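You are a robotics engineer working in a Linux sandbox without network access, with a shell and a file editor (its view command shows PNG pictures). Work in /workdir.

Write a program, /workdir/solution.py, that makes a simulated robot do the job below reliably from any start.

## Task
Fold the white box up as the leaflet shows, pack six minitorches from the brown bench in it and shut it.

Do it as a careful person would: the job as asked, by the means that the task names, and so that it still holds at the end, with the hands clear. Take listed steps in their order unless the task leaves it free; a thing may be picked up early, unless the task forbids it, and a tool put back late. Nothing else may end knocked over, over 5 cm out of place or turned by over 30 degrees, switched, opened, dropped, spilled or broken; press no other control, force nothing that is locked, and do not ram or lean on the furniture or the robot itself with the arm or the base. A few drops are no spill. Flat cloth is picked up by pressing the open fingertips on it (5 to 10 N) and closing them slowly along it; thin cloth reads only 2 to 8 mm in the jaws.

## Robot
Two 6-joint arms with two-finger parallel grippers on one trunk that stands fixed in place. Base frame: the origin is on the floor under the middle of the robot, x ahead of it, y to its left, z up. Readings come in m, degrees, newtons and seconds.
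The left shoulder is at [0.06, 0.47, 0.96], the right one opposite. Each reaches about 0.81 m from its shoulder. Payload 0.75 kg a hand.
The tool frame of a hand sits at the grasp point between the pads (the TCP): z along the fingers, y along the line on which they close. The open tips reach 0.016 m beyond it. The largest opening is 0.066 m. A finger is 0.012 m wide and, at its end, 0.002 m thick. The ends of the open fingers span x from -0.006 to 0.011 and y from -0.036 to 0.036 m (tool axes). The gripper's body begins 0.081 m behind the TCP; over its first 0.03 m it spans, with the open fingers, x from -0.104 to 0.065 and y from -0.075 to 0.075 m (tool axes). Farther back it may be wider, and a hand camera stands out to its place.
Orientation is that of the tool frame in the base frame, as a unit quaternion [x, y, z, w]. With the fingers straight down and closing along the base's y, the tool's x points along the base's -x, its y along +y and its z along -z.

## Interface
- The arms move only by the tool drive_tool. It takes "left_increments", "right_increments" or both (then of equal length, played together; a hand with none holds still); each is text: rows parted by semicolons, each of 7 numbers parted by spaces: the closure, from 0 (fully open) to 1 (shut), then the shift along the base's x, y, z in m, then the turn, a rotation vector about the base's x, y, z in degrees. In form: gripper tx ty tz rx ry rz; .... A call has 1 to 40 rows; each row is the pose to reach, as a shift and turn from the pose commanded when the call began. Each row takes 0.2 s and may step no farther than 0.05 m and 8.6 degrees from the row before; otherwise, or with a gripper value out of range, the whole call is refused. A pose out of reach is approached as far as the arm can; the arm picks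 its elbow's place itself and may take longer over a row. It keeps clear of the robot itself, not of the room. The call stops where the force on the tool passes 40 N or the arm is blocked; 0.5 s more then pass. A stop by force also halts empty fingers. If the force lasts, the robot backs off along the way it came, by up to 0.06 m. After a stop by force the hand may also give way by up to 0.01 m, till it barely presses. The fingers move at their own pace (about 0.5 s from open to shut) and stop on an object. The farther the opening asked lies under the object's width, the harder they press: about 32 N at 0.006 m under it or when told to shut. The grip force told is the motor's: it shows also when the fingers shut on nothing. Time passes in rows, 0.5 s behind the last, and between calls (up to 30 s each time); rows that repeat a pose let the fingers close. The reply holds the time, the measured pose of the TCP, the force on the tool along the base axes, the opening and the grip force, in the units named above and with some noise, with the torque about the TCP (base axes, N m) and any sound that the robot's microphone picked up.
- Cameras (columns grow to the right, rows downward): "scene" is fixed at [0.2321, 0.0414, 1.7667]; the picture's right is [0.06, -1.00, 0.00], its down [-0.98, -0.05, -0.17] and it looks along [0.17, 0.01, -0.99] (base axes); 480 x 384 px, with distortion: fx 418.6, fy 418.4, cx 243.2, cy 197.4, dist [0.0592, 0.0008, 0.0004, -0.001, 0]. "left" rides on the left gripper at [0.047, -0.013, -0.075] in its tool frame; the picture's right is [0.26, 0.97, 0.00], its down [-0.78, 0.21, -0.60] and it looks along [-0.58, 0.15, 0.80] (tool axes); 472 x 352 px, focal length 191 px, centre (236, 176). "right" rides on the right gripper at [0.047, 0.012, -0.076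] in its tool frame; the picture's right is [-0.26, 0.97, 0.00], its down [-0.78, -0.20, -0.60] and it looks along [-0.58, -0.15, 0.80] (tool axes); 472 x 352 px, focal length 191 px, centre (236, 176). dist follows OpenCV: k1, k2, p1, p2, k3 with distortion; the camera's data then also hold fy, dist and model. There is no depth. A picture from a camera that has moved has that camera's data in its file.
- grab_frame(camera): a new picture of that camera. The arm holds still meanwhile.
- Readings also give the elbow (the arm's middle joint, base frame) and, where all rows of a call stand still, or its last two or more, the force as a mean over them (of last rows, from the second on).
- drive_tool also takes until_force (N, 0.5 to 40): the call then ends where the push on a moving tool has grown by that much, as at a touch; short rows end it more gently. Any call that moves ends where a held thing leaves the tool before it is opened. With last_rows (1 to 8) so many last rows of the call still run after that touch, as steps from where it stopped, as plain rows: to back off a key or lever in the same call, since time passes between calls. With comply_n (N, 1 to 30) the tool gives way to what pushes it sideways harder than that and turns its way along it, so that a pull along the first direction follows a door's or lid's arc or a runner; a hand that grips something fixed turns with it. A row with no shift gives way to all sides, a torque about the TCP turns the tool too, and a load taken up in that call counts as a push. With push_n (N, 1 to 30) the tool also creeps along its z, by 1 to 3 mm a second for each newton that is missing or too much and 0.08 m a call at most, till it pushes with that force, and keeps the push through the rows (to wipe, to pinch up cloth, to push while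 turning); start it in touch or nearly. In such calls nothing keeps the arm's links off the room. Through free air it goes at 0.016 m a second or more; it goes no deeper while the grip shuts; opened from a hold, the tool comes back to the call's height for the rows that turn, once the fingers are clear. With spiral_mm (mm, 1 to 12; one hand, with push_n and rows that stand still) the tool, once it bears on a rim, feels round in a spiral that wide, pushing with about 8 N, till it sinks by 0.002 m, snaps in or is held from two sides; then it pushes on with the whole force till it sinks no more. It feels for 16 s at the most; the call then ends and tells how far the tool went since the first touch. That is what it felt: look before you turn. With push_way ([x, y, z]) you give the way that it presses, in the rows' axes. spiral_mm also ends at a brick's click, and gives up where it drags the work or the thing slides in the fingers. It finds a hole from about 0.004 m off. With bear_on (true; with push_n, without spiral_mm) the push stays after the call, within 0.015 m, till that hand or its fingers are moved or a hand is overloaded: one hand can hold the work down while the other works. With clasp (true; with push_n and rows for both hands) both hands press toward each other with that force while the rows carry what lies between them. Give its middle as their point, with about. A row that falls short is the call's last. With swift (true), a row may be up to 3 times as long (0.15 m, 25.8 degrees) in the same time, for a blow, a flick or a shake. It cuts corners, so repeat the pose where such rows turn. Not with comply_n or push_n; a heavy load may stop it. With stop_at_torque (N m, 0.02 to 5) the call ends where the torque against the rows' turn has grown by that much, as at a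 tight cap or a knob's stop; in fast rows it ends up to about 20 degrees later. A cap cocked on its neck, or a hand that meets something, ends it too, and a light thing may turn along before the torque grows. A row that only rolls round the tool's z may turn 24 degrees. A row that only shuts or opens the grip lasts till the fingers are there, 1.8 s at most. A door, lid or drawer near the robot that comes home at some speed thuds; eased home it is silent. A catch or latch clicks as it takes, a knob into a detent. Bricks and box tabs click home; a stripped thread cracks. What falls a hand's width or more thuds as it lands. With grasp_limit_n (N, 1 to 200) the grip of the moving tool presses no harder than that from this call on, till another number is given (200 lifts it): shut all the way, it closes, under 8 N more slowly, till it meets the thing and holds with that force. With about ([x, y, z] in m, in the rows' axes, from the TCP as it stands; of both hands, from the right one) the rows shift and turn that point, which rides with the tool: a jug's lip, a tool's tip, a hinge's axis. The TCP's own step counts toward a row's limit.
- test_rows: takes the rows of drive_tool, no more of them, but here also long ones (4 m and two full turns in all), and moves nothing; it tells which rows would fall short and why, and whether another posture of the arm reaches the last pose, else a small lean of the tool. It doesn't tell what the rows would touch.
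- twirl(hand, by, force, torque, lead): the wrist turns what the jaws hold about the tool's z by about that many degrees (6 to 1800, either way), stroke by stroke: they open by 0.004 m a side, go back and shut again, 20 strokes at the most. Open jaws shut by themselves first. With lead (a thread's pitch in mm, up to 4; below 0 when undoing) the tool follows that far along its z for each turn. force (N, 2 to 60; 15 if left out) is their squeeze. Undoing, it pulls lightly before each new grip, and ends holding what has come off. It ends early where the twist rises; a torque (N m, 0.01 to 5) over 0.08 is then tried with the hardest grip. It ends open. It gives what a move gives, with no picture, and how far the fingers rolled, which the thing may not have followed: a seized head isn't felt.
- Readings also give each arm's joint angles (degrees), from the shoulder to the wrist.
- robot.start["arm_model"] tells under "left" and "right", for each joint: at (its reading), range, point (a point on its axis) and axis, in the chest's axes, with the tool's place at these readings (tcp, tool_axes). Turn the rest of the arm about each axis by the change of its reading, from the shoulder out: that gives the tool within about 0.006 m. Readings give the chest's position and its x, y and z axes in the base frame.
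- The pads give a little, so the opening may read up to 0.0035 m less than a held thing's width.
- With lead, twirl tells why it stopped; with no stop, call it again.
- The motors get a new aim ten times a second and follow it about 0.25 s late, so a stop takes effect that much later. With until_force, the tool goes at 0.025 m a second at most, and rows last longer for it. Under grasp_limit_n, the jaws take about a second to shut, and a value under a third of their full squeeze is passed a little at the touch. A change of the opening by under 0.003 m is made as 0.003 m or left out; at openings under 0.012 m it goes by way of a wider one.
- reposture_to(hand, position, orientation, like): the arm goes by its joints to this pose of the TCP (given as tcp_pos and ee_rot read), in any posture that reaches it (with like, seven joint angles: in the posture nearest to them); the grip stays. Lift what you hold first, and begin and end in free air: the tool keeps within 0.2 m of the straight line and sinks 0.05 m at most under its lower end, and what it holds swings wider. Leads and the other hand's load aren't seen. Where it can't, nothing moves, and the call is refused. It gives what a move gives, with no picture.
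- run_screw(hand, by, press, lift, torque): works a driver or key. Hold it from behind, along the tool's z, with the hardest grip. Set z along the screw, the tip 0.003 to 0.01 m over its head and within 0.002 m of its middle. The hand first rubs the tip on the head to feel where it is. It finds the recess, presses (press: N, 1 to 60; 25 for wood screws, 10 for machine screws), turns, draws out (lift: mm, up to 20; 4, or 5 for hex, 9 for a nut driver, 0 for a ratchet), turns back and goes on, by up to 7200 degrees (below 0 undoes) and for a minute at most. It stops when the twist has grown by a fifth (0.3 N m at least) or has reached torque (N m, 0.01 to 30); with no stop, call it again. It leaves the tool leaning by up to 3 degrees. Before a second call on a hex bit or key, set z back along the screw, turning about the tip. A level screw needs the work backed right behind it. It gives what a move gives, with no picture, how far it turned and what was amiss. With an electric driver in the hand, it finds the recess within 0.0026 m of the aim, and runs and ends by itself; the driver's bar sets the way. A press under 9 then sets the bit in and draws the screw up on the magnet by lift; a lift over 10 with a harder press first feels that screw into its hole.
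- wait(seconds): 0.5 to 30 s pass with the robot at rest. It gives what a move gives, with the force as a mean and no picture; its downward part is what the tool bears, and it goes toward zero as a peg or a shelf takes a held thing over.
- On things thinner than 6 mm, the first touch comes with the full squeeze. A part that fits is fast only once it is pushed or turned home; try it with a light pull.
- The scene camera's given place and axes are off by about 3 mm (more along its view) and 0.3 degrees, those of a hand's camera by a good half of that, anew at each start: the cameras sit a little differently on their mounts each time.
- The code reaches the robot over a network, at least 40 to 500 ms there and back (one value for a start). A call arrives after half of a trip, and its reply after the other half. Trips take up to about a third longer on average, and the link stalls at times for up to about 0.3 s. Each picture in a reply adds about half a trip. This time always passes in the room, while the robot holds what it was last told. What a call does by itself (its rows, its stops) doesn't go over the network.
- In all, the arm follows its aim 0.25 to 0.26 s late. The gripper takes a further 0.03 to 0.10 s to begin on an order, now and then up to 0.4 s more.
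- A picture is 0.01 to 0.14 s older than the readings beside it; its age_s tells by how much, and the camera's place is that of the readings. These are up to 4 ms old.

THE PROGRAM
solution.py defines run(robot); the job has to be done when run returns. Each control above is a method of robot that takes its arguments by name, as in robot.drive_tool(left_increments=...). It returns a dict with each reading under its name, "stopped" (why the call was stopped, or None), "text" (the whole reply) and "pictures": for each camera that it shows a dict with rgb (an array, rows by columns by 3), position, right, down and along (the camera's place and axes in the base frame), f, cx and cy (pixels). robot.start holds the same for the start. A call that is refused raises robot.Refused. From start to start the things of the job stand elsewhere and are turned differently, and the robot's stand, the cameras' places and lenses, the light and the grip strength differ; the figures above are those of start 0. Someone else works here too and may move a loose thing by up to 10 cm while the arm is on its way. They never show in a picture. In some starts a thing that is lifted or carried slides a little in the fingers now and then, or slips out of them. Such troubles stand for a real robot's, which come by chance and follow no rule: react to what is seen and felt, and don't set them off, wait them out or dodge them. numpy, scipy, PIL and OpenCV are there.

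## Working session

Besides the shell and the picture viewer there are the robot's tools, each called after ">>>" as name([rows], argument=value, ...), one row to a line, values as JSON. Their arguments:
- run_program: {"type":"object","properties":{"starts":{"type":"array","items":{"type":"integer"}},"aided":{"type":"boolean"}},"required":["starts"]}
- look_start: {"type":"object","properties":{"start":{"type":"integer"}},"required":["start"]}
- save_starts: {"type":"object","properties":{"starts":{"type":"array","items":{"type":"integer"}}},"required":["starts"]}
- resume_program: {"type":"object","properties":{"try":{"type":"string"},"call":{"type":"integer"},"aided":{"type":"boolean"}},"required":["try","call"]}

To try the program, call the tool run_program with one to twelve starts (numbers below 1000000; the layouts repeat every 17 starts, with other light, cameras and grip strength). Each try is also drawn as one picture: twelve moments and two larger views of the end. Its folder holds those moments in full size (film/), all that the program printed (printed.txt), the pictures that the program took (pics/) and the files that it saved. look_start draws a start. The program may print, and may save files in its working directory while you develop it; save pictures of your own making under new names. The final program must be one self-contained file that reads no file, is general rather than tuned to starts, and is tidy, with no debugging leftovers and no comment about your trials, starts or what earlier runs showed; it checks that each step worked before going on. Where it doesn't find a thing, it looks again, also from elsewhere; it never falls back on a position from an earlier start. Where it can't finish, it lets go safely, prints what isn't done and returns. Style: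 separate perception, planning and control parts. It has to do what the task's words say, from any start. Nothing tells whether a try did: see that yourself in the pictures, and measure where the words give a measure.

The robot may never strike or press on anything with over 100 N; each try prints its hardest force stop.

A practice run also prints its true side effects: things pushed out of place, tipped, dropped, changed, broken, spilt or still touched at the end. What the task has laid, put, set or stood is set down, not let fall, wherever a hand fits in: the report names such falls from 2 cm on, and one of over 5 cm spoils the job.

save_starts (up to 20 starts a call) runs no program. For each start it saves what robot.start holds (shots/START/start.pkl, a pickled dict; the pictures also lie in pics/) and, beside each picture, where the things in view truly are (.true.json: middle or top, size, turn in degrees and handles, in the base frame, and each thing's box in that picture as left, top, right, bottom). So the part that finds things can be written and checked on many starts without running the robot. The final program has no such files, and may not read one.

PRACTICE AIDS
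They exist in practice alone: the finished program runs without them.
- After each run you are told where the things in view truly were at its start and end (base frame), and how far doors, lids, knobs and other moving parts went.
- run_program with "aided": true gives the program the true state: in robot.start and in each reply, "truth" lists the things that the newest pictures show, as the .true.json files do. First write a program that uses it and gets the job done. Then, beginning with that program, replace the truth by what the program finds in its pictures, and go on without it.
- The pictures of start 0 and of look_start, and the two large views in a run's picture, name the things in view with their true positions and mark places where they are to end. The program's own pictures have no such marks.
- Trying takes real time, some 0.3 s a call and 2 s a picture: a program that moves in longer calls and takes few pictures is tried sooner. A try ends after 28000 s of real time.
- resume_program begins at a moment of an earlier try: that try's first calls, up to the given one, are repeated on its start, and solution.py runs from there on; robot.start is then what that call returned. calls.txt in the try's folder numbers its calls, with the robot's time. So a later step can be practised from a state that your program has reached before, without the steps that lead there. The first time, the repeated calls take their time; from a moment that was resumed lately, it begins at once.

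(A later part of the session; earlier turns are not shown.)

>>> run_program(starts=[17,18,2,20,21,22,24,25,26,30,32,33], aided=true)

```text
start 17: the program ran to its end; ended at 1198 s after 439 calls; force stops 0; side effects: none; picture: runs/067_start17/film.png
truly, at the start (base frame, m): white box middle [0.453, 0.084, 0.741], turned 4.0 degrees; minitorch middle [0.413, -0.22, 0.749], turned 10.0 degrees; white box inside top [0.453, 0.086, 0.743], turned 4.0 degrees; minitorch middle [0.619, -0.194, 0.749], turned 16.0 degrees; minitorch middle [0.356, -0.164, 0.749], turned -7.0 degrees; minitorch middle [0.314, -0.24, 0.749], turned 4.0 degrees; minitorch middle [0.605, -0.136, 0.749], turned -3.0 degrees; minitorch middle [0.457, -0.165, 0.749], turned -4.0 degrees; white box left side middle [0.328, 0.075, 0.741], turned to 0.0 degrees (shut 90.0, open 0.0); white box left front ear middle [0.336, -0.038, 0.741], turned to -0.0 degrees (shut 90.0, open 0.0); white box left back ear middle [0.32, 0.184, 0.741], turned to 0.0 degrees (shut 90.0, open 0.0); white box front wall middle [0.462, -0.026, 0.741], turned to -0.0 degrees (shut 90.0, open 0.0); white box back wall middle [0.445, 0.194, 0.741], turned to -0.0 degrees (shut 90.0, open 0.0); white box wall top middle [0.464, -0.054, 0.741], turned to -0.0 degrees (shut 90.0, open 0.0); white box inner wall middle [0.466, -0.081, 0.741], turned to -0.0 degrees (shut 90.0, open 0.0); white box left lid wing middle [0.321, 0.294, 0.741], turned to 0.0 degrees (shut 90.0, open 0.0)
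truly, at the end (base frame, m): white box middle [0.334, 0.118, 0.741], turned 0.0 degrees; white box inside top [0.334, 0.119, 0.743], turned 0.0 degrees; black plug middle [0.492, 0.68, 0.746], turned -90.0 degrees; white box back wall middle [0.334, 0.205, 0.766], turned to 87.5 degrees (shut 90.0, open 0.0)
truly, parts that move: white box left side turns from 90 (shut) to 0 (open) degrees: 0 at the start, 0 to 116.8 on the way, 89.5 at the end; white box left front ear turns from 90 (shut) to 0 (open) degrees: -0 at the start, -0.2 to 139.6 on the way, 89.6 at the end; white box left back ear turns from 90 (shut) to 0 (open) degrees: 0 at the start, 0 to 160 on the way, 90.6 at the end; white box front wall turns from 90 (shut) to 0 (open) degrees: -0 at the start, -0.8 to 91.6 on the way, 89.4 at the end; white box back wall turns from 90 (shut) to 0 (open) degrees: -0 at the start, -0.3 to 90.6 on the way, 87.5 at the end; white box wall top turns from 90 (shut) to 0 (open) degrees: -0 at the start, -0.2 to 96 on the way, 85.9 at the end; white box inner wall turns from 90 (shut) to 0 (open) degrees: -0 at the start, -0 to 109.5 on the way, 93.2 at the end; white box left lid wing turns from 90 (shut) to 0 (open) degrees: 0 at the start, -0.3 to 158.1 on the way, 88.7 at the end
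A mishap (fold in the far back ear): the box is not where it was.
! not seen
The end

start 18: the program ran to its end; ended at 1287 s after 433 calls; force stops 0; side effects: none; picture: runs/067_start18/film.png
truly, at the start (base frame, m): white box middle [0.425, 0.078, 0.741], turned -12.0 degrees; minitorch middle [0.328, -0.228, 0.749], turned 5.0 degrees; white box inside top [0.426, 0.08, 0.743], turned -12.0 degrees; minitorch middle [0.326, -0.166, 0.749], turned 0.0 degrees; minitorch middle [0.461, -0.165, 0.749], turned -4.0 degrees; minitorch middle [0.57, -0.227, 0.749], turned 2.0 degrees; minitorch middle [0.554, -0.138, 0.749], turned 1.0 degrees; minitorch middle [0.464, -0.225, 0.749], turned 1.0 degrees; white box left side middle [0.303, 0.105, 0.741], turned to 0.0 degrees (shut 90.0, open 0.0); white box left front ear middle [0.279, -0.005, 0.741], turned to -0.0 degrees (shut 90.0, open 0.0); white box front wall middle [0.402, -0.03, 0.741], turned to -0.0 degrees (shut 90.0, open 0.0); white box left back ear middle [0.326, 0.213, 0.741], turned to 0.0 degrees (shut 90.0, open 0.0); white box wall top middle [0.396, -0.057, 0.741], turned to -0.0 degrees (shut 90.0, open 0.0); white box back wall middle [0.449, 0.186, 0.741], turned to -0.0 degrees (shut 90.0, open 0.0); white box inner wall middle [0.39, -0.083, 0.741], turned to -0.0 degrees (shut 90.0, open 0.0); white box right side middle [0.548, 0.051, 0.741], turned to 0.0 degrees (shut 90.0, open 0.0)
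truly, at the end (base frame, m): white box middle [0.339, 0.121, 0.741], turned -1.0 degrees; white box inside top [0.339, 0.123, 0.743], turned -1.0 degrees; black plug middle [0.492, 0.68, 0.746], turned -90.0 degrees; white box back wall middle [0.339, 0.209, 0.766], turned to 87.6 degrees (shut 90.0, open 0.0)
truly, parts that move: white box left side turns from 90 (shut) to 0 (open) degrees: 0 at the start, 0 to 115.6 on the way, 89.5 at the end; white box left front ear turns from 90 (shut) to 0 (open) degrees: -0 at the start, -0.3 to 139.8 on the way, 89.6 at the end; white box front wall turns from 90 (shut) to 0 (open) degrees: -0 at the start, -0.5 to 91.7 on the way, 89.4 at the end; white box left back ear turns from 90 (shut) to 0 (open) degrees: 0 at the start, 0 to 159.9 on the way, 90.9 at the end; white box wall top turns from 90 (shut) to 0 (open) degrees: -0 at the start, -0.2 to 97 on the way, 87.2 at the end; white box back wall turns from 90 (shut) to 0 (open) degrees: -0 at the start, -0.8 to 90.6 on the way, 87.6 at the end; white box inner wall turns from 90 (shut) to 0 (open) degrees: -0 at the start, -0 to 108.9 on the way, 91.9 at the end; white box right side turns from 90 (shut) to 0 (open) degrees: 0 at the start, 0 to 121.1 on the way, 89.5 at the end
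A mishap (fold in the far back ear): the box is not where it was.
Not yet done: fold up the front wall.
The end

start 2: the program ran to its end; ended at 1091 s after 383 calls; force stops 0; side effects: none; picture: runs/067_start2/film.png
truly, at the start (base frame, m): white box middle [0.447, 0.198, 0.741], turned -2.0 degrees; minitorch middle [0.416, -0.129, 0.749], turned -12.0 degrees; white box inside top [0.447, 0.2, 0.743], turned -2.0 degrees; minitorch middle [0.45, -0.045, 0.749], turned -4.0 degrees; minitorch middle [0.311, -0.116, 0.749], turned -16.0 degrees; minitorch middle [0.36, -0.059, 0.749], turned -1.0 degrees; minitorch middle [0.548, -0.069, 0.749], turned 5.0 degrees; minitorch middle [0.606, -0.141, 0.749], turned -22.0 degrees; white box left front ear middle [0.317, 0.091, 0.741], turned to -0.0 degrees (shut 90.0, open 0.0); white box left side middle [0.322, 0.203, 0.741], turned to 0.0 degrees (shut 90.0, open 0.0); white box front wall middle [0.443, 0.087, 0.741], turned to -0.0 degrees (shut 90.0, open 0.0); white box wall top middle [0.442, 0.06, 0.741], turned to -0.0 degrees (shut 90.0, open 0.0); white box inner wall middle [0.441, 0.033, 0.741], turned to -0.0 degrees (shut 90.0, open 0.0); white box left back ear middle [0.326, 0.313, 0.741], turned to 0.0 degrees (shut 90.0, open 0.0); white box back wall middle [0.452, 0.309, 0.741], turned to -0.0 degrees (shut 90.0, open 0.0); white box right front ear middle [0.568, 0.081, 0.741], turned to -0.0 degrees (shut 90.0, open 0.0)
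truly, at the end (base frame, m): white box middle [0.342, 0.118, 0.741], turned -1.0 degrees; white box inside top [0.342, 0.119, 0.743], turned -1.0 degrees; white box back wall middle [0.343, 0.205, 0.766], turned to 87.7 degrees (shut 90.0, open 0.0)
truly, parts that move: white box left front ear turns from 90 (shut) to 0 (open) degrees: -0 at the start, -0.4 to 139.2 on the way, 89.6 at the end; white box left side turns from 90 (shut) to 0 (open) degrees: 0 at the start, 0 to 116.6 on the way, 89.6 at the end; white box front wall turns from 90 (shut) to 0 (open) degrees: -0 at the start, -1.1 to 91.6 on the way, 89.4 at the end; white box wall top turns from 90 (shut) to 0 (open) degrees: -0 at the start, -0.2 to 96.9 on the way, 86.2 at the end; white box inner wall turns from 90 (shut) to 0 (open) degrees: -0 at the start, -0 to 109.5 on the way, 92.9 at the end; white box left back ear turns from 90 (shut) to 0 (open) degrees: 0 at the start, 0 to 160.2 on the way, 91.4 at the end; white box back wall turns from 90 (shut) to 0 (open) degrees: -0 at the start, -0.5 to 90.6 on the way, 87.7 at the end; white box right front ear turns from 90 (shut) to 0 (open) degrees: -0 at the start, -0.5 to 140 on the way, 89.6 at the end
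A mishap (fold in the far back ear): the box is not where it was.
The end

start 20: the program ran to its end; ended at 1232 s after 440 calls; force stops 0; side effects: none; picture: runs/067_start20/film.png
truly, at the start (base frame, m): white box middle [0.459, 0.23, 0.741], turned 20.0 degrees; minitorch middle [0.586, 0.016, 0.749], turned 21.0 degrees; white box inside top [0.458, 0.231, 0.743], turned 20.0 degrees; minitorch middle [0.451, -0.039, 0.749], turned -2.0 degrees; minitorch middle [0.349, -0.065, 0.749], turned -33.0 degrees; minitorch middle [0.308, 0.018, 0.749], turned 11.0 degrees; minitorch middle [0.435, -0.142, 0.749], turned 19.0 degrees; minitorch middle [0.593, -0.092, 0.749], turned 11.0 degrees; white box left side middle [0.341, 0.186, 0.741], turned to 0.0 degrees (shut 90.0, open 0.0); white box left front ear middle [0.38, 0.081, 0.741], turned to -0.0 degrees (shut 90.0, open 0.0); white box left back ear middle [0.303, 0.289, 0.741], turned to 0.0 degrees (shut 90.0, open 0.0); white box front wall middle [0.498, 0.126, 0.741], turned to -0.0 degrees (shut 90.0, open 0.0); white box wall top middle [0.507, 0.1, 0.741], turned to -0.0 degrees (shut 90.0, open 0.0); white box back wall middle [0.42, 0.334, 0.741], turned to -0.0 degrees (shut 90.0, open 0.0); white box inner wall middle [0.516, 0.075, 0.741], turned to -0.0 degrees (shut 90.0, open 0.0); white box left lid wing middle [0.274, 0.395, 0.741], turned to 0.0 degrees (shut 90.0, open 0.0)
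truly, at the end (base frame, m): white box middle [0.336, 0.122, 0.741], turned 0.0 degrees; white box inside top [0.336, 0.124, 0.743], turned 0.0 degrees; white box back wall middle [0.336, 0.21, 0.766], turned to 87.5 degrees (shut 90.0, open 0.0)
truly, parts that move: white box left side turns from 90 (shut) to 0 (open) degrees: 0 at the start, 0 to 117.2 on the way, 89.5 at the end; white box left front ear turns from 90 (shut) to 0 (open) degrees: -0 at the start, -0.1 to 140 on the way, 89.6 at the end; white box left back ear turns from 90 (shut) to 0 (open) degrees: 0 at the start, 0 to 159.3 on the way, 90.3 at the end; white box front wall turns from 90 (shut) to 0 (open) degrees: -0 at the start, -0.9 to 91.6 on the way, 89.4 at the end; white box wall top turns from 90 (shut) to 0 (open) degrees: -0 at the start, -0.2 to 97.3 on the way, 84.9 at the end; white box back wall turns from 90 (shut) to 0 (open) degrees: -0 at the start, -0.5 to 90.6 on the way, 87.5 at the end; white box inner wall turns from 90 (shut) to 0 (open) degrees: -0 at the start, -0 to 109.2 on the way, 94.2 at the end; white box left lid wing turns from 90 (shut) to 0 (open) degrees: 0 at the start, 0 to 157 on the way, 88.9 at the end
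A mishap (fold in the far back ear): the box is not where it was.
A mishap (fold in the near wing): the left hand does not hold the near wing.
The end

start 21: the program ran to its end; ended at 1119 s after 401 calls; force stops 0; side effects: none; picture: runs/067_start21/film.png
truly, at the start (base frame, m): white box middle [0.458, 0.152, 0.741], turned 6.0 degrees; minitorch middle [0.648, -0.13, 0.749], turned 22.0 degrees; white box inside top [0.458, 0.154, 0.743], turned 6.0 degrees; minitorch middle [0.314, -0.108, 0.749], turned 1.0 degrees; minitorch middle [0.398, -0.164, 0.749], turned -12.0 degrees; minitorch middle [0.405, -0.231, 0.749], turned -4.0 degrees; minitorch middle [0.409, -0.098, 0.749], turned -7.0 degrees; minitorch middle [0.497, -0.166, 0.749], turned -7.0 degrees; white box left side middle [0.333, 0.139, 0.741], turned to 0.0 degrees (shut 90.0, open 0.0); white box left front ear middle [0.344, 0.028, 0.741], turned to -0.0 degrees (shut 90.0, open 0.0); white box front wall middle [0.469, 0.042, 0.741], turned to -0.0 degrees (shut 90.0, open 0.0); white box inner wall middle [0.475, -0.012, 0.741], turned to -0.0 degrees (shut 90.0, open 0.0); white box left back ear middle [0.322, 0.249, 0.741], turned to 0.0 degrees (shut 90.0, open 0.0); white box wall top middle [0.472, 0.015, 0.741], turned to -0.0 degrees (shut 90.0, open 0.0); white box back wall middle [0.447, 0.262, 0.741], turned to -0.0 degrees (shut 90.0, open 0.0); white box right side middle [0.583, 0.165, 0.741], turned to 0.0 degrees (shut 90.0, open 0.0)
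truly, at the end (base frame, m): white box middle [0.333, 0.119, 0.741], turned -1.0 degrees; white box inside top [0.333, 0.121, 0.743], turned -1.0 degrees; black plug middle [0.492, 0.68, 0.746], turned -90.0 degrees; white box back wall middle [0.334, 0.207, 0.766], turned to 87.7 degrees (shut 90.0, open 0.0)
truly, parts that move: white box left side turns from 90 (shut) to 0 (open) degrees: 0 at the start, 0 to 116.1 on the way, 89.5 at the end; white box left front ear turns from 90 (shut) to 0 (open) degrees: -0 at the start, -0.2 to 139.8 on the way, 89.6 at the end; white box front wall turns from 90 (shut) to 0 (open) degrees: -0 at the start, -0.2 to 91.6 on the way, 89.4 at the end; white box inner wall turns from 90 (shut) to 0 (open) degrees: -0 at the start, -0 to 108.5 on the way, 93.2 at the end; white box left back ear turns from 90 (shut) to 0 (open) degrees: 0 at the start, 0 to 160.3 on the way, 91.4 at the end; white box wall top turns from 90 (shut) to 0 (open) degrees: -0 at the start, -0.2 to 96.8 on the way, 85.9 at the end; white box back wall turns from 90 (shut) to 0 (open) degrees: -0 at the start, -0.3 to 90.6 on the way, 87.7 at the end; white box right side turns from 90 (shut) to 0 (open) degrees: 0 at the start, 0 to 117 on the way, 89.5 at the end
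A mishap (fold in the far back ear): the box is not where it was.
The end

start 22: the program ran to its end; ended at 2133 s after 846 calls; force stops 3, the hardest at 40 N; side effects: none; picture: runs/067_start22/film.png
truly, at the start (base frame, m): white box middle [0.492, 0.245, 0.741], turned -20.0 degrees; minitorch middle [0.541, 0.003, 0.749], turned 2.0 degrees; white box inside top [0.493, 0.246, 0.743], turned -20.0 degrees; minitorch middle [0.641, -0.084, 0.749], turned 27.0 degrees; minitorch middle [0.382, -0.16, 0.749], turned 14.0 degrees; minitorch middle [0.535, -0.083, 0.749], turned 31.0 degrees; minitorch middle [0.493, -0.17, 0.749], turned -2.0 degrees; minitorch middle [0.373, -0.078, 0.749], turned -11.0 degrees; white box left front ear middle [0.336, 0.182, 0.741], turned to -0.0 degrees (shut 90.0, open 0.0); white box inner wall middle [0.436, 0.09, 0.741], turned to -0.0 degrees (shut 90.0, open 0.0); white box wall top middle [0.445, 0.115, 0.741], turned to -0.0 degrees (shut 90.0, open 0.0); white box front wall middle [0.454, 0.141, 0.741], turned to -0.0 degrees (shut 90.0, open 0.0); white box left side middle [0.374, 0.288, 0.741], turned to 0.0 degrees (shut 90.0, open 0.0); white box right front ear middle [0.572, 0.096, 0.741], turned to -0.0 degrees (shut 90.0, open 0.0); white box left back ear middle [0.412, 0.391, 0.741], turned to 0.0 degrees (shut 90.0, open 0.0); white box right side middle [0.61, 0.202, 0.741], turned to 0.0 degrees (shut 90.0, open 0.0)
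truly, at the end (base frame, m): white box middle [0.337, 0.118, 0.741], turned 0.0 degrees; minitorch middle [0.382, 0.158, 0.752], turned -4.0 degrees; white box inside top [0.337, 0.12, 0.743], turned 0.0 degrees; minitorch middle [0.299, 0.164, 0.752], turned 0.0 degrees; minitorch middle [0.394, 0.11, 0.757], turned -1.0 degrees; minitorch middle [0.395, 0.088, 0.757], turned -5.0 degrees; minitorch middle [0.393, 0.188, 0.752], turned -4.0 degrees; minitorch middle [0.382, 0.131, 0.771], turned -1.0 degrees; white box lid flap middle [0.336, 0.373, 0.882], turned to 68.4 degrees (shut 90.0, open 0.0); white box left lid wing middle [0.239, 0.303, 0.832], turned to 89.5 degrees (shut 90.0, open 0.0); white box lid middle [0.336, 0.311, 0.815], turned to 2.6 degrees (shut 90.0, open 0.0); white box right lid wing middle [0.433, 0.303, 0.832], turned to 89.3 degrees (shut 90.0, open 0.0); white box back wall middle [0.336, 0.225, 0.755], turned to 33.1 degrees (shut 90.0, open 0.0); white box left back ear middle [0.262, 0.201, 0.766], turned to 90.8 degrees (shut 90.0, open 0.0)
truly, parts that move: white box left front ear turns from 90 (shut) to 0 (open) degrees: -0 at the start, -0.2 to 139.6 on the way, 89.6 at the end; white box inner wall turns from 90 (shut) to 0 (open) degrees: -0 at the start, -0 to 109.2 on the way, 92.4 at the end; white box wall top turns from 90 (shut) to 0 (open) degrees: -0 at the start, -0.2 to 97 on the way, 86.7 at the end; white box front wall turns from 90 (shut) to 0 (open) degrees: -0 at the start, -0.7 to 91.7 on the way, 89.4 at the end; white box left side turns from 90 (shut) to 0 (open) degrees: 0 at the start, 0 to 115.8 on the way, 89 at the end; white box right front ear turns from 90 (shut) to 0 (open) degrees: -0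 at the start, -0 to 141.2 on the way, 89.6 at the end; white box left back ear turns from 90 (shut) to 0 (open) degrees: 0 at the start, 0 to 159.9 on the way, 90.8 at the end; white box right side turns from 90 (shut) to 0 (open) degrees: 0 at the start, 0 to 123 on the way, 88.9 at the end
A mishap (fold in the near back ear): the box is not where it was.
Not yet done: fold up the front wall.
Not yet done: fold up the front wall.
! not seen
! not seen
! not seen
! not seen
! not seen
! not seen
A mishap (pack six torches): a move was cut short (stopped in row 7 (left hand): the force on the tool passed its limit at 40 N (the readings are from after the stop); the commanded pose is now the measured one).
! not seen
! not seen
! not seen
! not seen
! not seen
! not seen
A mishap (pack six torches): a move was cut short (stopped in row 5 (left hand): the force on the tool passed its limit at 40 N (the readings are from after the stop); the commanded pose is now the measured one).
! not seen
! not seen
! not seen
A mishap (pack six torches): a move was cut short (stopped in row 5 (left hand): the force on the tool passed its limit at 40 N (the readings are from after the stop); the commanded pose is now the measured one).
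! not seen
! not seen
! not seen
! not seen
! not seen
! not seen
A mishap (pack six torches): 1 torches are packed, and no other is seen within reach.
TROUBLE it did not work in 4 tries

start 24: the program ran to its end; ended at 1247 s after 462 calls; force stops 0; side effects: none; picture: runs/067_start24/film.png
truly, at the start (base frame, m): white box middle [0.4, 0.202, 0.741], turned -13.0 degrees; minitorch middle [0.35, -0.117, 0.749], turned 9.0 degrees; white box inside top [0.4, 0.203, 0.743], turned -13.0 degrees; minitorch middle [0.563, -0.014, 0.749], turned 2.0 degrees; minitorch middle [0.567, -0.07, 0.749], turned 5.0 degrees; minitorch middle [0.319, -0.021, 0.749], turned 3.0 degrees; minitorch middle [0.436, -0.062, 0.749], turned 3.0 degrees; minitorch middle [0.468, -0.15, 0.749], turned 1.0 degrees; white box front wall middle [0.375, 0.094, 0.741], turned to -0.0 degrees (shut 90.0, open 0.0); white box left front ear middle [0.253, 0.12, 0.741], turned to -0.0 degrees (shut 90.0, open 0.0); white box wall top middle [0.369, 0.067, 0.741], turned to -0.0 degrees (shut 90.0, open 0.0); white box left side middle [0.277, 0.23, 0.741], turned to 0.0 degrees (shut 90.0, open 0.0); white box inner wall middle [0.363, 0.041, 0.741], turned to -0.0 degrees (shut 90.0, open 0.0); white box right front ear middle [0.498, 0.064, 0.741], turned to -0.0 degrees (shut 90.0, open 0.0); white box back wall middle [0.425, 0.31, 0.741], turned to -0.0 degrees (shut 90.0, open 0.0); white box left back ear middle [0.302, 0.337, 0.741], turned to 0.0 degrees (shut 90.0, open 0.0)
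truly, at the end (base frame, m): white box middle [0.338, 0.121, 0.741], turned -1.0 degrees; white box inside top [0.338, 0.123, 0.743], turned -1.0 degrees; white box back wall middle [0.339, 0.209, 0.766], turned to 87.5 degrees (shut 90.0, open 0.0)
truly, parts that move: white box front wall turns from 90 (shut) to 0 (open) degrees: -0 at the start, -1.8 to 91.7 on the way, 89.4 at the end; white box left front ear turns from 90 (shut) to 0 (open) degrees: -0 at the start, -0.3 to 139.9 on the way, 89.6 at the end; white box wall top turns from 90 (shut) to 0 (open) degrees: -0 at the start, -0.2 to 96.8 on the way, 86 at the end; white box left side turns from 90 (shut) to 0 (open) degrees: 0 at the start, 0 to 118.2 on the way, 89.5 at the end; white box inner wall turns from 90 (shut) to 0 (open) degrees: -0 at the start, -0 to 108.6 on the way, 93.1 at the end; white box right front ear turns from 90 (shut) to 0 (open) degrees: -0 at the start, -0.3 to 140.3 on the way, 89.6 at the end; white box back wall turns from 90 (shut) to 0 (open) degrees: -0 at the start, -0.6 to 90.6 on the way, 87.5 at the end; white box left back ear turns from 90 (shut) to 0 (open) degrees: 0 at the start, 0 to 160.5 on the way, 90 at the end
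A mishap (fold in the far back ear): the box is not where it was.
Not yet done: fold up the front wall.
Not yet done: fold up the front wall.
Not yet done: fold up the front wall.
The end

start 25: the program ran to its end; ended at 1267 s after 456 calls; force stops 0; side effects: none; picture: runs/067_start25/film.png
truly, at the start (base frame, m): white box middle [0.447, 0.112, 0.741], turned 9.0 degrees; minitorch middle [0.315, -0.227, 0.749], turned -3.0 degrees; white box inside top [0.447, 0.113, 0.743], turned 9.0 degrees; minitorch middle [0.605, -0.206, 0.749], turned -24.0 degrees; minitorch middle [0.589, -0.129, 0.749], turned -2.0 degrees; minitorch middle [0.439, -0.246, 0.749], turned 16.0 degrees; minitorch middle [0.467, -0.144, 0.749], turned -22.0 degrees; minitorch middle [0.323, -0.162, 0.749], turned 8.0 degrees; white box left front ear middle [0.342, -0.02, 0.741], turned to -0.0 degrees (shut 90.0, open 0.0); white box left side middle [0.323, 0.091, 0.741], turned to 0.0 degrees (shut 90.0, open 0.0); white box front wall middle [0.465, 0.002, 0.741], turned to -0.0 degrees (shut 90.0, open 0.0); white box left back ear middle [0.305, 0.2, 0.741], turned to 0.0 degrees (shut 90.0, open 0.0); white box wall top middle [0.47, -0.025, 0.741], turned to -0.0 degrees (shut 90.0, open 0.0); white box inner wall middle [0.474, -0.051, 0.741], turned to -0.0 degrees (shut 90.0, open 0.0); white box back wall middle [0.429, 0.221, 0.741], turned to -0.0 degrees (shut 90.0, open 0.0); white box left lid wing middle [0.297, 0.31, 0.741], turned to 0.0 degrees (shut 90.0, open 0.0)
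truly, at the end (base frame, m): white box middle [0.332, 0.118, 0.741], turned 0.0 degrees; white box inside top [0.332, 0.12, 0.743], turned 0.0 degrees; white box back wall middle [0.332, 0.206, 0.766], turned to 87.5 degrees (shut 90.0, open 0.0)
truly, parts that move: white box left front ear turns from 90 (shut) to 0 (open) degrees: -0 at the start, -0 to 140.2 on the way, 89.6 at the end; white box left side turns from 90 (shut) to 0 (open) degrees: 0 at the start, 0 to 116.4 on the way, 89.5 at the end; white box front wall turns from 90 (shut) to 0 (open) degrees: -0 at the start, -1.4 to 91.6 on the way, 89.4 at the end; white box left back ear turns from 90 (shut) to 0 (open) degrees: 0 at the start, 0 to 160.1 on the way, 90.4 at the end; white box wall top turns from 90 (shut) to 0 (open) degrees: -0 at the start, -0.2 to 97.8 on the way, 87.1 at the end; white box inner wall turns from 90 (shut) to 0 (open) degrees: -0 at the start, -0 to 109.4 on the way, 92 at the end; white box back wall turns from 90 (shut) to 0 (open) degrees: -0 at the start, -0.3 to 90.6 on the way, 87.5 at the end; white box left lid wing turns from 90 (shut) to 0 (open) degrees: 0 at the start, 0 to 158 on the way, 89.5 at the end
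A mishap (fold in the far back ear): the box is not where it was.
Not yet done: fold up the front wall.
The end

start 26: the program ran to its end; ended at 1099 s after 421 calls; force stops 0; side effects: none; picture: runs/067_start26/film.png
truly, at the start (base frame, m): white box middle [0.363, 0.215, 0.741], turned 1.0 degrees; minitorch middle [0.407, -0.172, 0.749], turned 22.0 degrees; white box inside top [0.363, 0.217, 0.743], turned 1.0 degrees; minitorch middle [0.414, -0.083, 0.749], turned 14.0 degrees; minitorch middle [0.29, -0.018, 0.749], turned 13.0 degrees; minitorch middle [0.515, -0.169, 0.749], turned 2.0 degrees; minitorch middle [0.303, -0.121, 0.749], turned -11.0 degrees; minitorch middle [0.53, -0.027, 0.749], turned 30.0 degrees; white box front wall middle [0.365, 0.104, 0.741], turned to -0.0 degrees (shut 90.0, open 0.0); white box left side middle [0.237, 0.213, 0.741], turned to 0.0 degrees (shut 90.0, open 0.0); white box left front ear middle [0.239, 0.101, 0.741], turned to -0.0 degrees (shut 90.0, open 0.0); white box wall top middle [0.365, 0.077, 0.741], turned to -0.0 degrees (shut 90.0, open 0.0); white box inner wall middle [0.365, 0.05, 0.741], turned to -0.0 degrees (shut 90.0, open 0.0); white box back wall middle [0.361, 0.326, 0.741], turned to -0.0 degrees (shut 90.0, open 0.0); white box left back ear middle [0.236, 0.323, 0.741], turned to 0.0 degrees (shut 90.0, open 0.0); white box right side middle [0.489, 0.217, 0.741], turned to 0.0 degrees (shut 90.0, open 0.0)
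truly, at the end (base frame, m): white box middle [0.336, 0.119, 0.741], turned 0.0 degrees; white box inside top [0.336, 0.121, 0.743], turned 0.0 degrees; black plug middle [0.442, 0.73, 0.746], turned -90.0 degrees; white box back wall middle [0.337, 0.207, 0.766], turned to 87.5 degrees (shut 90.0, open 0.0)
truly, parts that move: white box front wall turns from 90 (shut) to 0 (open) degrees: -0 at the start, -1.7 to 91.6 on the way, 89.4 at the end; white box left side turns from 90 (shut) to 0 (open) degrees: 0 at the start, 0 to 116.9 on the way, 89.5 at the end; white box left front ear turns from 90 (shut) to 0 (open) degrees: -0 at the start, -0.3 to 139.5 on the way, 89.6 at the end; white box wall top turns from 90 (shut) to 0 (open) degrees: -0 at the start, -0.2 to 97.3 on the way, 87.2 at the end; white box inner wall turns from 90 (shut) to 0 (open) degrees: -0 at the start, -0 to 109.3 on the way, 92 at the end; white box back wall turns from 90 (shut) to 0 (open) degrees: -0 at the start, -0.3 to 90.6 on the way, 87.5 at the end; white box left back ear turns from 90 (shut) to 0 (open) degrees: 0 at the start, 0 to 160.2 on the way, 90 at the end; white box right side turns from 90 (shut) to 0 (open) degrees: 0 at the start, 0 to 123.1 on the way, 89.5 at the end
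The end

start 30: the program ran to its end; ended at 1060 s after 407 calls; force stops 0; side effects: none; picture: runs/067_start30/film.png
truly, at the start (base frame, m): white box middle [0.459, 0.209, 0.741], turned -22.0 degrees; minitorch middle [0.317, -0.107, 0.749], turned -26.0 degrees; white box inside top [0.46, 0.21, 0.743], turned -22.0 degrees; minitorch middle [0.354, -0.184, 0.749], turned 15.0 degrees; minitorch middle [0.544, -0.228, 0.749], turned -25.0 degrees; minitorch middle [0.448, -0.166, 0.749], turned 18.0 degrees; minitorch middle [0.49, -0.068, 0.749], turned -1.0 degrees; minitorch middle [0.545, -0.153, 0.749], turned 12.0 degrees; white box front wall middle [0.417, 0.106, 0.741], turned to -0.0 degrees (shut 90.0, open 0.0); white box left front ear middle [0.301, 0.152, 0.741], turned to -0.0 degrees (shut 90.0, open 0.0); white box wall top middle [0.407, 0.081, 0.741], turned to -0.0 degrees (shut 90.0, open 0.0); white box left side middle [0.343, 0.256, 0.741], turned to 0.0 degrees (shut 90.0, open 0.0); white box inner wall middle [0.397, 0.056, 0.741], turned to -0.0 degrees (shut 90.0, open 0.0); white box back wall middle [0.501, 0.311, 0.741], turned to -0.0 degrees (shut 90.0, open 0.0); white box right front ear middle [0.533, 0.057, 0.741], turned to -0.0 degrees (shut 90.0, open 0.0); white box left back ear middle [0.385, 0.358, 0.741], turned to 0.0 degrees (shut 90.0, open 0.0)
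truly, at the end (base frame, m): white box middle [0.337, 0.124, 0.741], turned 0.0 degrees; white box inside top [0.337, 0.126, 0.743], turned 0.0 degrees; black plug middle [0.492, 0.68, 0.746], turned -90.0 degrees; white box back wall middle [0.337, 0.212, 0.766], turned to 87.5 degrees (shut 90.0, open 0.0)
truly, parts that move: white box front wall turns from 90 (shut) to 0 (open) degrees: -0 at the start, -0.7 to 91.5 on the way, 89.4 at the end; white box left front ear turns from 90 (shut) to 0 (open) degrees: -0 at the start, -0.1 to 140.2 on the way, 89.6 at the end; white box wall top turns from 90 (shut) to 0 (open) degrees: -0 at the start, -0.2 to 96.7 on the way, 86.5 at the end; white box left side turns from 90 (shut) to 0 (open) degrees: 0 at the start, 0 to 121.9 on the way, 89.5 at the end; white box inner wall turns from 90 (shut) to 0 (open) degrees: -0 at the start, -0 to 109.3 on the way, 92.6 at the end; white box back wall turns from 90 (shut) to 0 (open) degrees: -0 at the start, -0.4 to 90.6 on the way, 87.5 at the end; white box right front ear turns from 90 (shut) to 0 (open) degrees: -0 at the start, -0.4 to 140.2 on the way, 89.6 at the end; white box left back ear turns from 90 (shut) to 0 (open) degrees: 0 at the start, 0 to 160.9 on the way, 90.3 at the end
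A mishap (fold in the far back ear): the box is not where it was.
The end

start 32: the program ran to its end; ended at 1258 s after 489 calls; force stops 1, the hardest at 40 N; side effects: none; picture: runs/067_start32/film.png
truly, at the start (base frame, m): white box middle [0.456, 0.08, 0.741], turned 13.0 degrees; minitorch middle [0.449, -0.163, 0.749], turned 0.0 degrees; white box inside top [0.456, 0.082, 0.743], turned 13.0 degrees; minitorch middle [0.599, -0.152, 0.749], turned 18.0 degrees; minitorch middle [0.454, -0.239, 0.749], turned 19.0 degrees; minitorch middle [0.318, -0.129, 0.749], turned -11.0 degrees; minitorch middle [0.348, -0.237, 0.749], turned 20.0 degrees; minitorch middle [0.593, -0.246, 0.749], turned -14.0 degrees; white box left side middle [0.333, 0.053, 0.741], turned to 0.0 degrees (shut 90.0, open 0.0); white box left front ear middle [0.358, -0.057, 0.741], turned to -0.0 degrees (shut 90.0, open 0.0); white box left back ear middle [0.309, 0.16, 0.741], turned to 0.0 degrees (shut 90.0, open 0.0); white box front wall middle [0.48, -0.028, 0.741], turned to -0.0 degrees (shut 90.0, open 0.0); white box wall top middle [0.486, -0.055, 0.741], turned to -0.0 degrees (shut 90.0, open 0.0); white box back wall middle [0.432, 0.188, 0.741], turned to -0.0 degrees (shut 90.0, open 0.0); white box inner wall middle [0.492, -0.081, 0.741], turned to -0.0 degrees (shut 90.0, open 0.0); white box right side middle [0.579, 0.108, 0.741], turned to 0.0 degrees (shut 90.0, open 0.0)
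truly, at the end (base frame, m): white box middle [0.329, 0.112, 0.741], turned 1.0 degrees; white box inside top [0.329, 0.114, 0.743], turned 1.0 degrees; black plug middle [0.492, 0.68, 0.746], turned -90.0 degrees; white box back wall middle [0.328, 0.2, 0.766], turned to 87.4 degrees (shut 90.0, open 0.0)
truly, parts that move: white box left side turns from 90 (shut) to 0 (open) degrees: 0 at the start, 0 to 116.6 on the way, 89.5 at the end; white box left front ear turns from 90 (shut) to 0 (open) degrees: -0 at the start, -0.4 to 140.1 on the way, 89.6 at the end; white box left back ear turns from 90 (shut) to 0 (open) degrees: 0 at the start, 0 to 159.3 on the way, 89.8 at the end; white box front wall turns from 90 (shut) to 0 (open) degrees: -0 at the start, -1.8 to 91.7 on the way, 89.4 at the end; white box wall top turns from 90 (shut) to 0 (open) degrees: -0 at the start, -0.2 to 97.2 on the way, 85.5 at the end; white box back wall turns from 90 (shut) to 0 (open) degrees: -0 at the start, -0.3 to 90.5 on the way, 87.4 at the end; white box inner wall turns from 90 (shut) to 0 (open) degrees: -0 at the start, -0 to 108.9 on the way, 93.6 at the end; white box right side turns from 90 (shut) to 0 (open) degrees: 0 at the start, 0 to 117.3 on the way, 89.5 at the end
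A mishap (fold in the far back ear): the box is not where it was.
Not yet done: fold up the front wall.
Not yet done: fold up the front wall.
Not yet done: fold up the front wall.
A mishap (pack six torches): row 5 steps farther than a row can; nothing moved.
A mishap (pack six torches): a move was cut short (stopped in row 2 (left hand): the force on the tool passed its limit at 40 N (the readings are from after the stop); the commanded pose is now the measured one).
The end

start 33: the program ran to its end; ended at 1179 s after 469 calls; force stops 1, the hardest at 40 N; side effects: none; picture: runs/067_start33/film.png
truly, at the start (base frame, m): white box middle [0.416, 0.111, 0.741], turned 17.0 degrees; minitorch middle [0.628, -0.206, 0.749], turned 0.0 degrees; white box inside top [0.415, 0.113, 0.743], turned 17.0 degrees; minitorch middle [0.319, -0.118, 0.749], turned 9.0 degrees; minitorch middle [0.555, -0.134, 0.749], turned 0.0 degrees; minitorch middle [0.324, -0.195, 0.749], turned 7.0 degrees; minitorch middle [0.45, -0.134, 0.749], turned -11.0 degrees; minitorch middle [0.469, -0.214, 0.749], turned -2.0 degrees; white box left side middle [0.296, 0.074, 0.741], turned to 0.0 degrees (shut 90.0, open 0.0); white box left front ear middle [0.329, -0.033, 0.741], turned to -0.0 degrees (shut 90.0, open 0.0); white box front wall middle [0.448, 0.005, 0.741], turned to -0.0 degrees (shut 90.0, open 0.0); white box wall top middle [0.456, -0.021, 0.741], turned to -0.0 degrees (shut 90.0, open 0.0); white box left back ear middle [0.263, 0.179, 0.741], turned to 0.0 degrees (shut 90.0, open 0.0); white box back wall middle [0.383, 0.217, 0.741], turned to -0.0 degrees (shut 90.0, open 0.0); white box inner wall middle [0.464, -0.047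, 0.741], turned to -0.0 degrees (shut 90.0, open 0.0); white box right side middle [0.536, 0.148, 0.741], turned to 0.0 degrees (shut 90.0, open 0.0)
truly, at the end (base frame, m): white box middle [0.338, 0.114, 0.741], turned -1.0 degrees; white box inside top [0.338, 0.116, 0.743], turned -1.0 degrees; black plug middle [0.491, 0.68, 0.746], turned -90.0 degrees; white box back wall middle [0.34, 0.202, 0.766], turned to 87.4 degrees (shut 90.0, open 0.0)
truly, parts that move: white box left side turns from 90 (shut) to 0 (open) degrees: 0 at the start, 0 to 121.1 on the way, 89.6 at the end; white box left front ear turns from 90 (shut) to 0 (open) degrees: -0 at the start, -0.2 to 139.7 on the way, 89.6 at the end; white box front wall turns from 90 (shut) to 0 (open) degrees: -0 at the start, -0.2 to 91.4 on the way, 89.4 at the end; white box wall top turns from 90 (shut) to 0 (open) degrees: -0 at the start, -0.2 to 97.4 on the way, 85.5 at the end; white box left back ear turns from 90 (shut) to 0 (open) degrees: 0 at the start, 0 to 158.8 on the way, 89.5 at the end; white box back wall turns from 90 (shut) to 0 (open) degrees: -0 at the start, -0.3 to 90.5 on the way, 87.4 at the end; white box inner wall turns from 90 (shut) to 0 (open) degrees: -0 at the start, -0 to 108.2 on the way, 93.7 at the end; white box right side turns from 90 (shut) to 0 (open) degrees: 0 at the start, 0 to 123.3 on the way, 90.5 at the end
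A mishap (fold in the far back ear): the box is not where it was.
A mishap (pack six torches): row 5 steps farther than a row can; nothing moved.
! not seen
A mishap (pack six torches): a move was cut short (stopped in row 27 (left hand): the force on the tool passed its limit at 40 N (the readings are from after the stop); the commanded pose is now the measured one).
A mishap (pack six torches): the box is not where it was.
The end
```

```bash
cd /workdir && awk '/STEP 13/,0' runs/067_start22/trace.txt | cut -c1-260 | head -90
```

```text
STEP 13 pack six torches 860s
  see#291 left BAD 0.51 x4  d(0 4 -1) back30 lid3 flap73/68 NBE96/91 NW92/90 FBE91 FW89
  see#291 left BAD 0.59 x4  d(0 4 -1) back30 lid3 flap73/68 NBE96/91 NW92/90 FBE91 FW89
  see#293 left ok 0.68 x2  d(-0 2 -1) back29/33 lid5/3 flap71/68 NBE96/91 NW92/90 FBE90/92 FW89/89
torches [(160, -286, -2), (307, -198, 27), (201, -199, 32), (50, -278, 13), (206, -113, 3), (39, -196, -10)]
#299 881s gripped (-30, 1) -7 False l[ 214 -115   12] e[ 1 -2  2] g28.2/34 F2 | 336 118 741 y0 t0 inner92 ridge87 front89 FS89 back33 FBE92 FW89
#300 884s carried l[46 43 75] e[ 0 -1  0] g28.2/33 F-5 | 336 118 741 y0 t0 inner92 ridge87 front89 NBE91 FS89 back33 FBE92 FW89
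  see#301 left ok 0.93 x2  d(0 2 -1) back29/33 lid5 flap71 NBE96/91 NW92 FBE92/92 FW89/89
#303 890s laid l[47 44 10] e[2 0 1] g37.1/0 F3 | 336 118 741 y0 t0 inner92 ridge87 front89 NS89 NBE91 FS89 back33 FBE92
  see#306 left ok 0.62 x4  d(0 2 -1) back28 lid6/3 flap69/68 NBE96/91 NW92/90 FBE91 FW90
torches [(45, 44, 1), (160, -287, -2), (307, -198, 27), (201, -199, 32), (49, -278, 13), (39, -196, -10)]
#312 911s gripped (15, -1) 7 False l[  43 -197    8] e[-1  0 -1] g28.5/33 F5 | 336 118 741 y0 t0 inner92 ridge87 front89 NS89 NBE91 FS89 back33 FBE92
#313 915s carried l[-37  43  75] e[-1 -1  0] g28.5/33 F-4 | 336 118 741 y0 t0 inner92 ridge87 front89 NS89 NBE91 NW90 back33 FBE92
  see#314 left ok 0.71 x1  d(0 2 -1) back29/33 lid5 flap69 NBE94/91 NW92/90 FBE91/92 FW90
#316 920s laid l[-36  43  10] e[ 1 -1  0] g38.1/0 F2 | 336 118 741 y0 t0 inner92 ridge87 front89 NS89 NBE91 FS89 back33 FBE92
  see#319 left BAD 0.60 x2  d(0 2 -1) back29 lid5/3 flap69/68 NBE94/91 NW92/90 FBE91 FW90
  see#319 left ok 0.61 x1  d(1 2 -1) back28 lid6/3 flap67/68 NBE94/91 NW92/90 FBE91 FW89
torches [(-37, 46, 0), (46, 44, 0), (159, -286, -2), (306, -198, 27), (200, -198, 32), (49, -278, 13)]
#327 946s gripped (-15, 1) 0 False r[ 205 -196    5] e[ 0  0 -1] g27.4/33 F4 | 336 118 741 y0 t0 inner92 ridge87 front89 FS89 NW90 lid3 FBE92 flap68
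#328 949s carried r[  38 -165   34] e[-1  2  0] g27.5/33 F-6 | 336 118 741 y0 t0 inner92 ridge87 front89 NS89 NBE91 FS89 FBE92 flap68
#331 954s laid r[  39 -167    5] e[-1  0 -1] g36.6/0 F2 | 336 118 741 y0 t0 inner92 ridge87 front89 NS89 NBE91 FS89 FBE92 flap68
  see#335 left BAD 0.58 x1  d(1 2 -1) back28 lid6/3 flap67/68 NBE94/91 NW92/90 FBE91 FW89
  see#335 left BAD 0.58 x1  d(1 2 -1) back28 lid6/3 flap67/68 NBE94/91 NW92/90 FBE91 FW89
  see#337 left ok 0.62 x2  d(-1 2 -1) back27/33 lid8/3 flap70/68 NBE94/91 NW92/90 FBE90/92 FW89/89
torches [(163, -285, -1), (309, -195, 28), (53, -277, 14), (38, -169, 32)]
#352 1001s gripped (0, -1) -7 False l[  37 -170    7] e[-1  0  0] g28.3/33 F5 | 336 118 741 y0 t0 inner92 ridge87 front89 NS89 NBE91 FS89 back33 FBE92
#353 1004s carried l[43 45 73] e[2 1 1] g28.3/33 F-3 | 336 118 741 y0 t0 inner92 ridge87 front89 NBE91 FS89 back33 FBE92 FW89
  see#354 left ok 0.76 x4  d(0 3 -1) back27/33 lid8 flap70 NBE94/91 NW92 FBE91/92 FW89/89
#356 1010s laid l[41 44  7] e[0 0 0] g37.4/0 F3 | 337 118 741 y0 t0 inner92 ridge87 front89 FFE90 NBE91 FS89 back33 FBE91
  see#359 left BAD 0.52 x3  d(-1 3 -1) back27 lid8/3 flap70/68 NBE94/91 NW92/90 FBE91 FW89
  see#359 left BAD 0.54 x2  d(-1 3 -1) back27 lid8/3 flap70/68 NBE94/91 NW92/90 FBE91 FW89
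  see#361 left ok 0.64 x1  d(-1 3 -1) back26/33 lid8/3 flap71/68 NBE94/91 NW92/90 FBE90/90 FW88/89
torches [(163, -285, -1), (309, -196, 28), (53, -278, 14)]
#375 1060s gripped (0, 1) 0 False r[  55 -278    5] e[ 1  0 -1] g27.5/32 F4 | 337 118 741 y0 t0 inner92 ridge87 front89 NS89 FS89 NW90 lid3 flap68
#376 1062s carried r[  -5 -142   32] e[-2 -1  0] g27.5/32 F2 | 337 118 741 y0 t0 inner92 ridge87 front89 NS89 NBE91 FS89 FBE90 flap68
#379 1067s laid r[  -2 -142    4] e[ 0 -1 -1] g36.6/0 F3 | 337 118 741 y0 t0 inner92 ridge87 front89 NS89 NBE91 FS89 FBE90 flap68
  see#383 left BAD 0.53 x4  d(-1 3 -1) back26 lid8/3 flap71/68 NBE94/91 NW92/90 FBE90 FW88
  see#383 left BAD 0.52 x4  d(-1 3 -1) back26 lid8/3 flap71/68 NBE94/91 NW92/90 FBE90 FW88
  see#385 left ok 0.63 x0  d(-2 2 -1) back26/33 lid8/3 flap71/68 NBE94/91 NW92/90 FBE90/90 FW88/89
torches [(-9, -62, 1), (163, -285, -1), (310, -195, 28), (-4, -142, 1)]
! not seen
  see#398 left BAD 0.55 x4  d(-2 2 -1) back26 lid8/3 flap71/68 NBE94/91 NW92/90 FBE90 FW88
  see#398 left BAD 0.58 x3  d(-2 2 -1) back26 lid8/3 flap71/68 NBE94/91 NW92/90 FBE90 FW88
  see#400 left ok 0.70 x1  d(-1 2 -1) back27/33 lid8/3 flap70/68 NBE94/91 NW92/90 FBE89/90 FW88/89
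torches [(-10, -61, 0), (160, -286, -2), (307, -198, 27), (-6, -141, 0)]
! not seen
  see#413 left BAD 0.51 x3  d(-1 2 -1) back27 lid8/3 flap70/68 NBE94/91 NW92/90 FBE89 FW88
  see#413 left BAD 0.53 x3  d(-1 2 -1) back27 lid8/3 flap70/68 NBE94/91 NW92/90 FBE89 FW88
  see#415 left ok 0.64 x0  d(-1 2 -1) back27/33 lid8/3 flap70/68 NBE94/91 NW92/90 FBE88/90 FW88/89
torches [(-10, -61, 0), (160, -286, -2), (307, -197, 27), (-6, -141, 0)]
! not seen
  see#428 left BAD 0.55 x3  d(-1 2 -1) back27 lid8/3 flap70/68 NBE94/91 NW92/90 FBE88 FW88
  see#428 left BAD 0.56 x2  d(-1 2 -1) back27 lid8/3 flap70/68 NBE94/91 NW92/90 FBE88 FW88
  see#430 left ok 0.65 x0  d(-1 2 -1) back26/33 lid8/3 flap71/68 NBE94/91 NW92/90 FBE87/90 FW88/89
torches [(-8, -62, 1), (163, -285, -1), (309, -195, 28), (-5, -142, 1)]
! not seen
  see#443 left BAD 0.60 x5  d(-1 2 -1) back26 lid8/3 flap71/68 NBE94/91 NW92/90 FBE87 FW88
  see#443 left BAD 0.58 x3  d(-1 2 -1) back26 lid8/3 flap71/68 NBE94/91 NW92/90 FBE87 FW88
  see#445 left ok 0.64 x0  d(-1 2 -1) back26/33 lid8/3 flap71/68 NBE94/91 NW92/90 FBE86/90 FW88/89
torches [(-11, -61, 0), (162, -285, -2), (308, -196, 28), (-5, -142, 0)]
! not seen
  see#458 left BAD 0.51 x6  d(-1 2 -1) back26 lid8/3 flap71/68 NBE94/91 NW92/90 FBE86 FW88
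  see#458 left BAD 0.56 x3  d(-1 2 -1) back26 lid8/3 flap71/68 NBE94/91 NW92/90 FBE86 FW88
  see#460 left ok 0.66 x0  d(-1 2 -1) back25/33 lid8/3 flap70/68 NBE94/91 NW92/90 FBE85/90 FW87/89
torches [(-7, -63, 1), (162, -285, -1), (308, -195, 28), (-5, -141, 0)]
! not seen
  see#473 left BAD 0.56 x4  d(-1 2 -1) back25 lid8/3 flap70/68 NBE94/91 NW92/90 FBE85 FW87
  see#473 left BAD 0.55 x3  d(-1 2 -1) back25 lid8/3 flap70/68 NBE94/91 NW92/90 FBE85 FW87
  see#475 left ok 0.68 x0  d(-1 2 -1) back26/33 lid8/3 flap70/68 NBE94/91 NW92/90 FBE85/90 FW87/89
torches [(-11, -62, 0), (161, -286, -2), (307, -197, 27), (-6, -141, 0)]
#488 1334s gripped (0, 1) 0 False l[  -8 -141    4] e[-1  1 -2] g27.4/32 F4 | 337 118 741 y0 t0 inner92 ridge87 front89 NS89 NBE91 FS89 back33 FBE90
#489 1338s carried l[42 45 72] e[1 1 0] g27.4/32 F-4 | 337 118 741 y0 t0 inner92 ridge87 front89 NBE91 FS89 back33 FBE90 FW89
  see#490 left ok 0.72 x2  d(-0 2 -1) back26/33 lid8 flap70 NBE94/91 NW92 FBE86/90 FW87/89
   #494 SAYS ['stopped in row 7 (left hand): the force on the tool passed its limit at 40 N (the readings are from after the ']
A mishap (pack six torches): a move was cut short (stopped in row 7 (left hand): the force on the tool passed its limit at 40 N (the readings are from after the stop); the commanded pose is now the measured one).
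  see#498 left ok 0.67 x0  d(-1 2 -1) back26/33 lid8/3 flap71/68 NBE94/91 NW92/90 FBE85/90 FW87/89
  see#500 left BAD 0.50 x5  d(-1 2 -1) back26 lid8/3 flap71/68 NBE94/91 NW92/90 FBE85 FW87
  see#500 left BAD 0.52 x4  d(-1 2 -1) back26 lid8/3 flap71/68 NBE94/91 NW92/90 FBE85 FW87
  see#502 left ok 0.61 x0  d(-1 2 -2) back25/33 lid8/3 flap71/68 NBE94/91 NW92/90 FBE85/90 FW87/89
torches [(165, -284, -1), (311, -193, 28)]
#519 1400s gripped (0, 1) 0 False r[ 167 -285    5] e[ 0 -1 -1] g27.4/33 F5 | 337 118 741 y0 t0 inner92 ridge87 front89 FS89 NW90 lid3 FW89 flap68
#520 1403s carried r[  -3 -141   32] e[-2 -1  0] g27.4/33 F2 | 337 118 741 y0 t0 inner92 ridge87 front89 NS89 NBE91 FS89 FBE90 flap68
#523 1408s laid r[   0 -140    3] e[ 1  0 -1] g36.6/0 F3 | 337 118 741 y0 t0 inner92 ridge87 front89 NS89 NBE91 FS89 FBE90 flap68
  see#527 left BAD 0.47 x8  d(-1 2 -2) back25 lid8/3 flap71/68 NBE94/91 NW92/90 FBE85 FW87
  see#527 left BAD 0.50 x5  d(-1 2 -2) back25 lid8/3 flap71/68 NBE94/91 NW92/90 FBE85 FW87
  see#529 left ok 0.61 x0  d(-1 2 -1) back25/33 lid9/3 flap71/68 NBE94/91 NW92/90 FBE84/90 FW87/89
torches [(-9, -60, 1), (309, -194, 28), (-3, -142, 1)]
! not seen
  see#542 left BAD 0.54 x6  d(-1 2 -1) back25 lid9/3 flap71/68 NBE94/91 NW92/90 FBE84 FW87
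  see#542 left BAD 0.52 x4  d(-1 2 -1) back25 lid9/3 flap71/68 NBE94/91 NW92/90 FBE84 FW87
```

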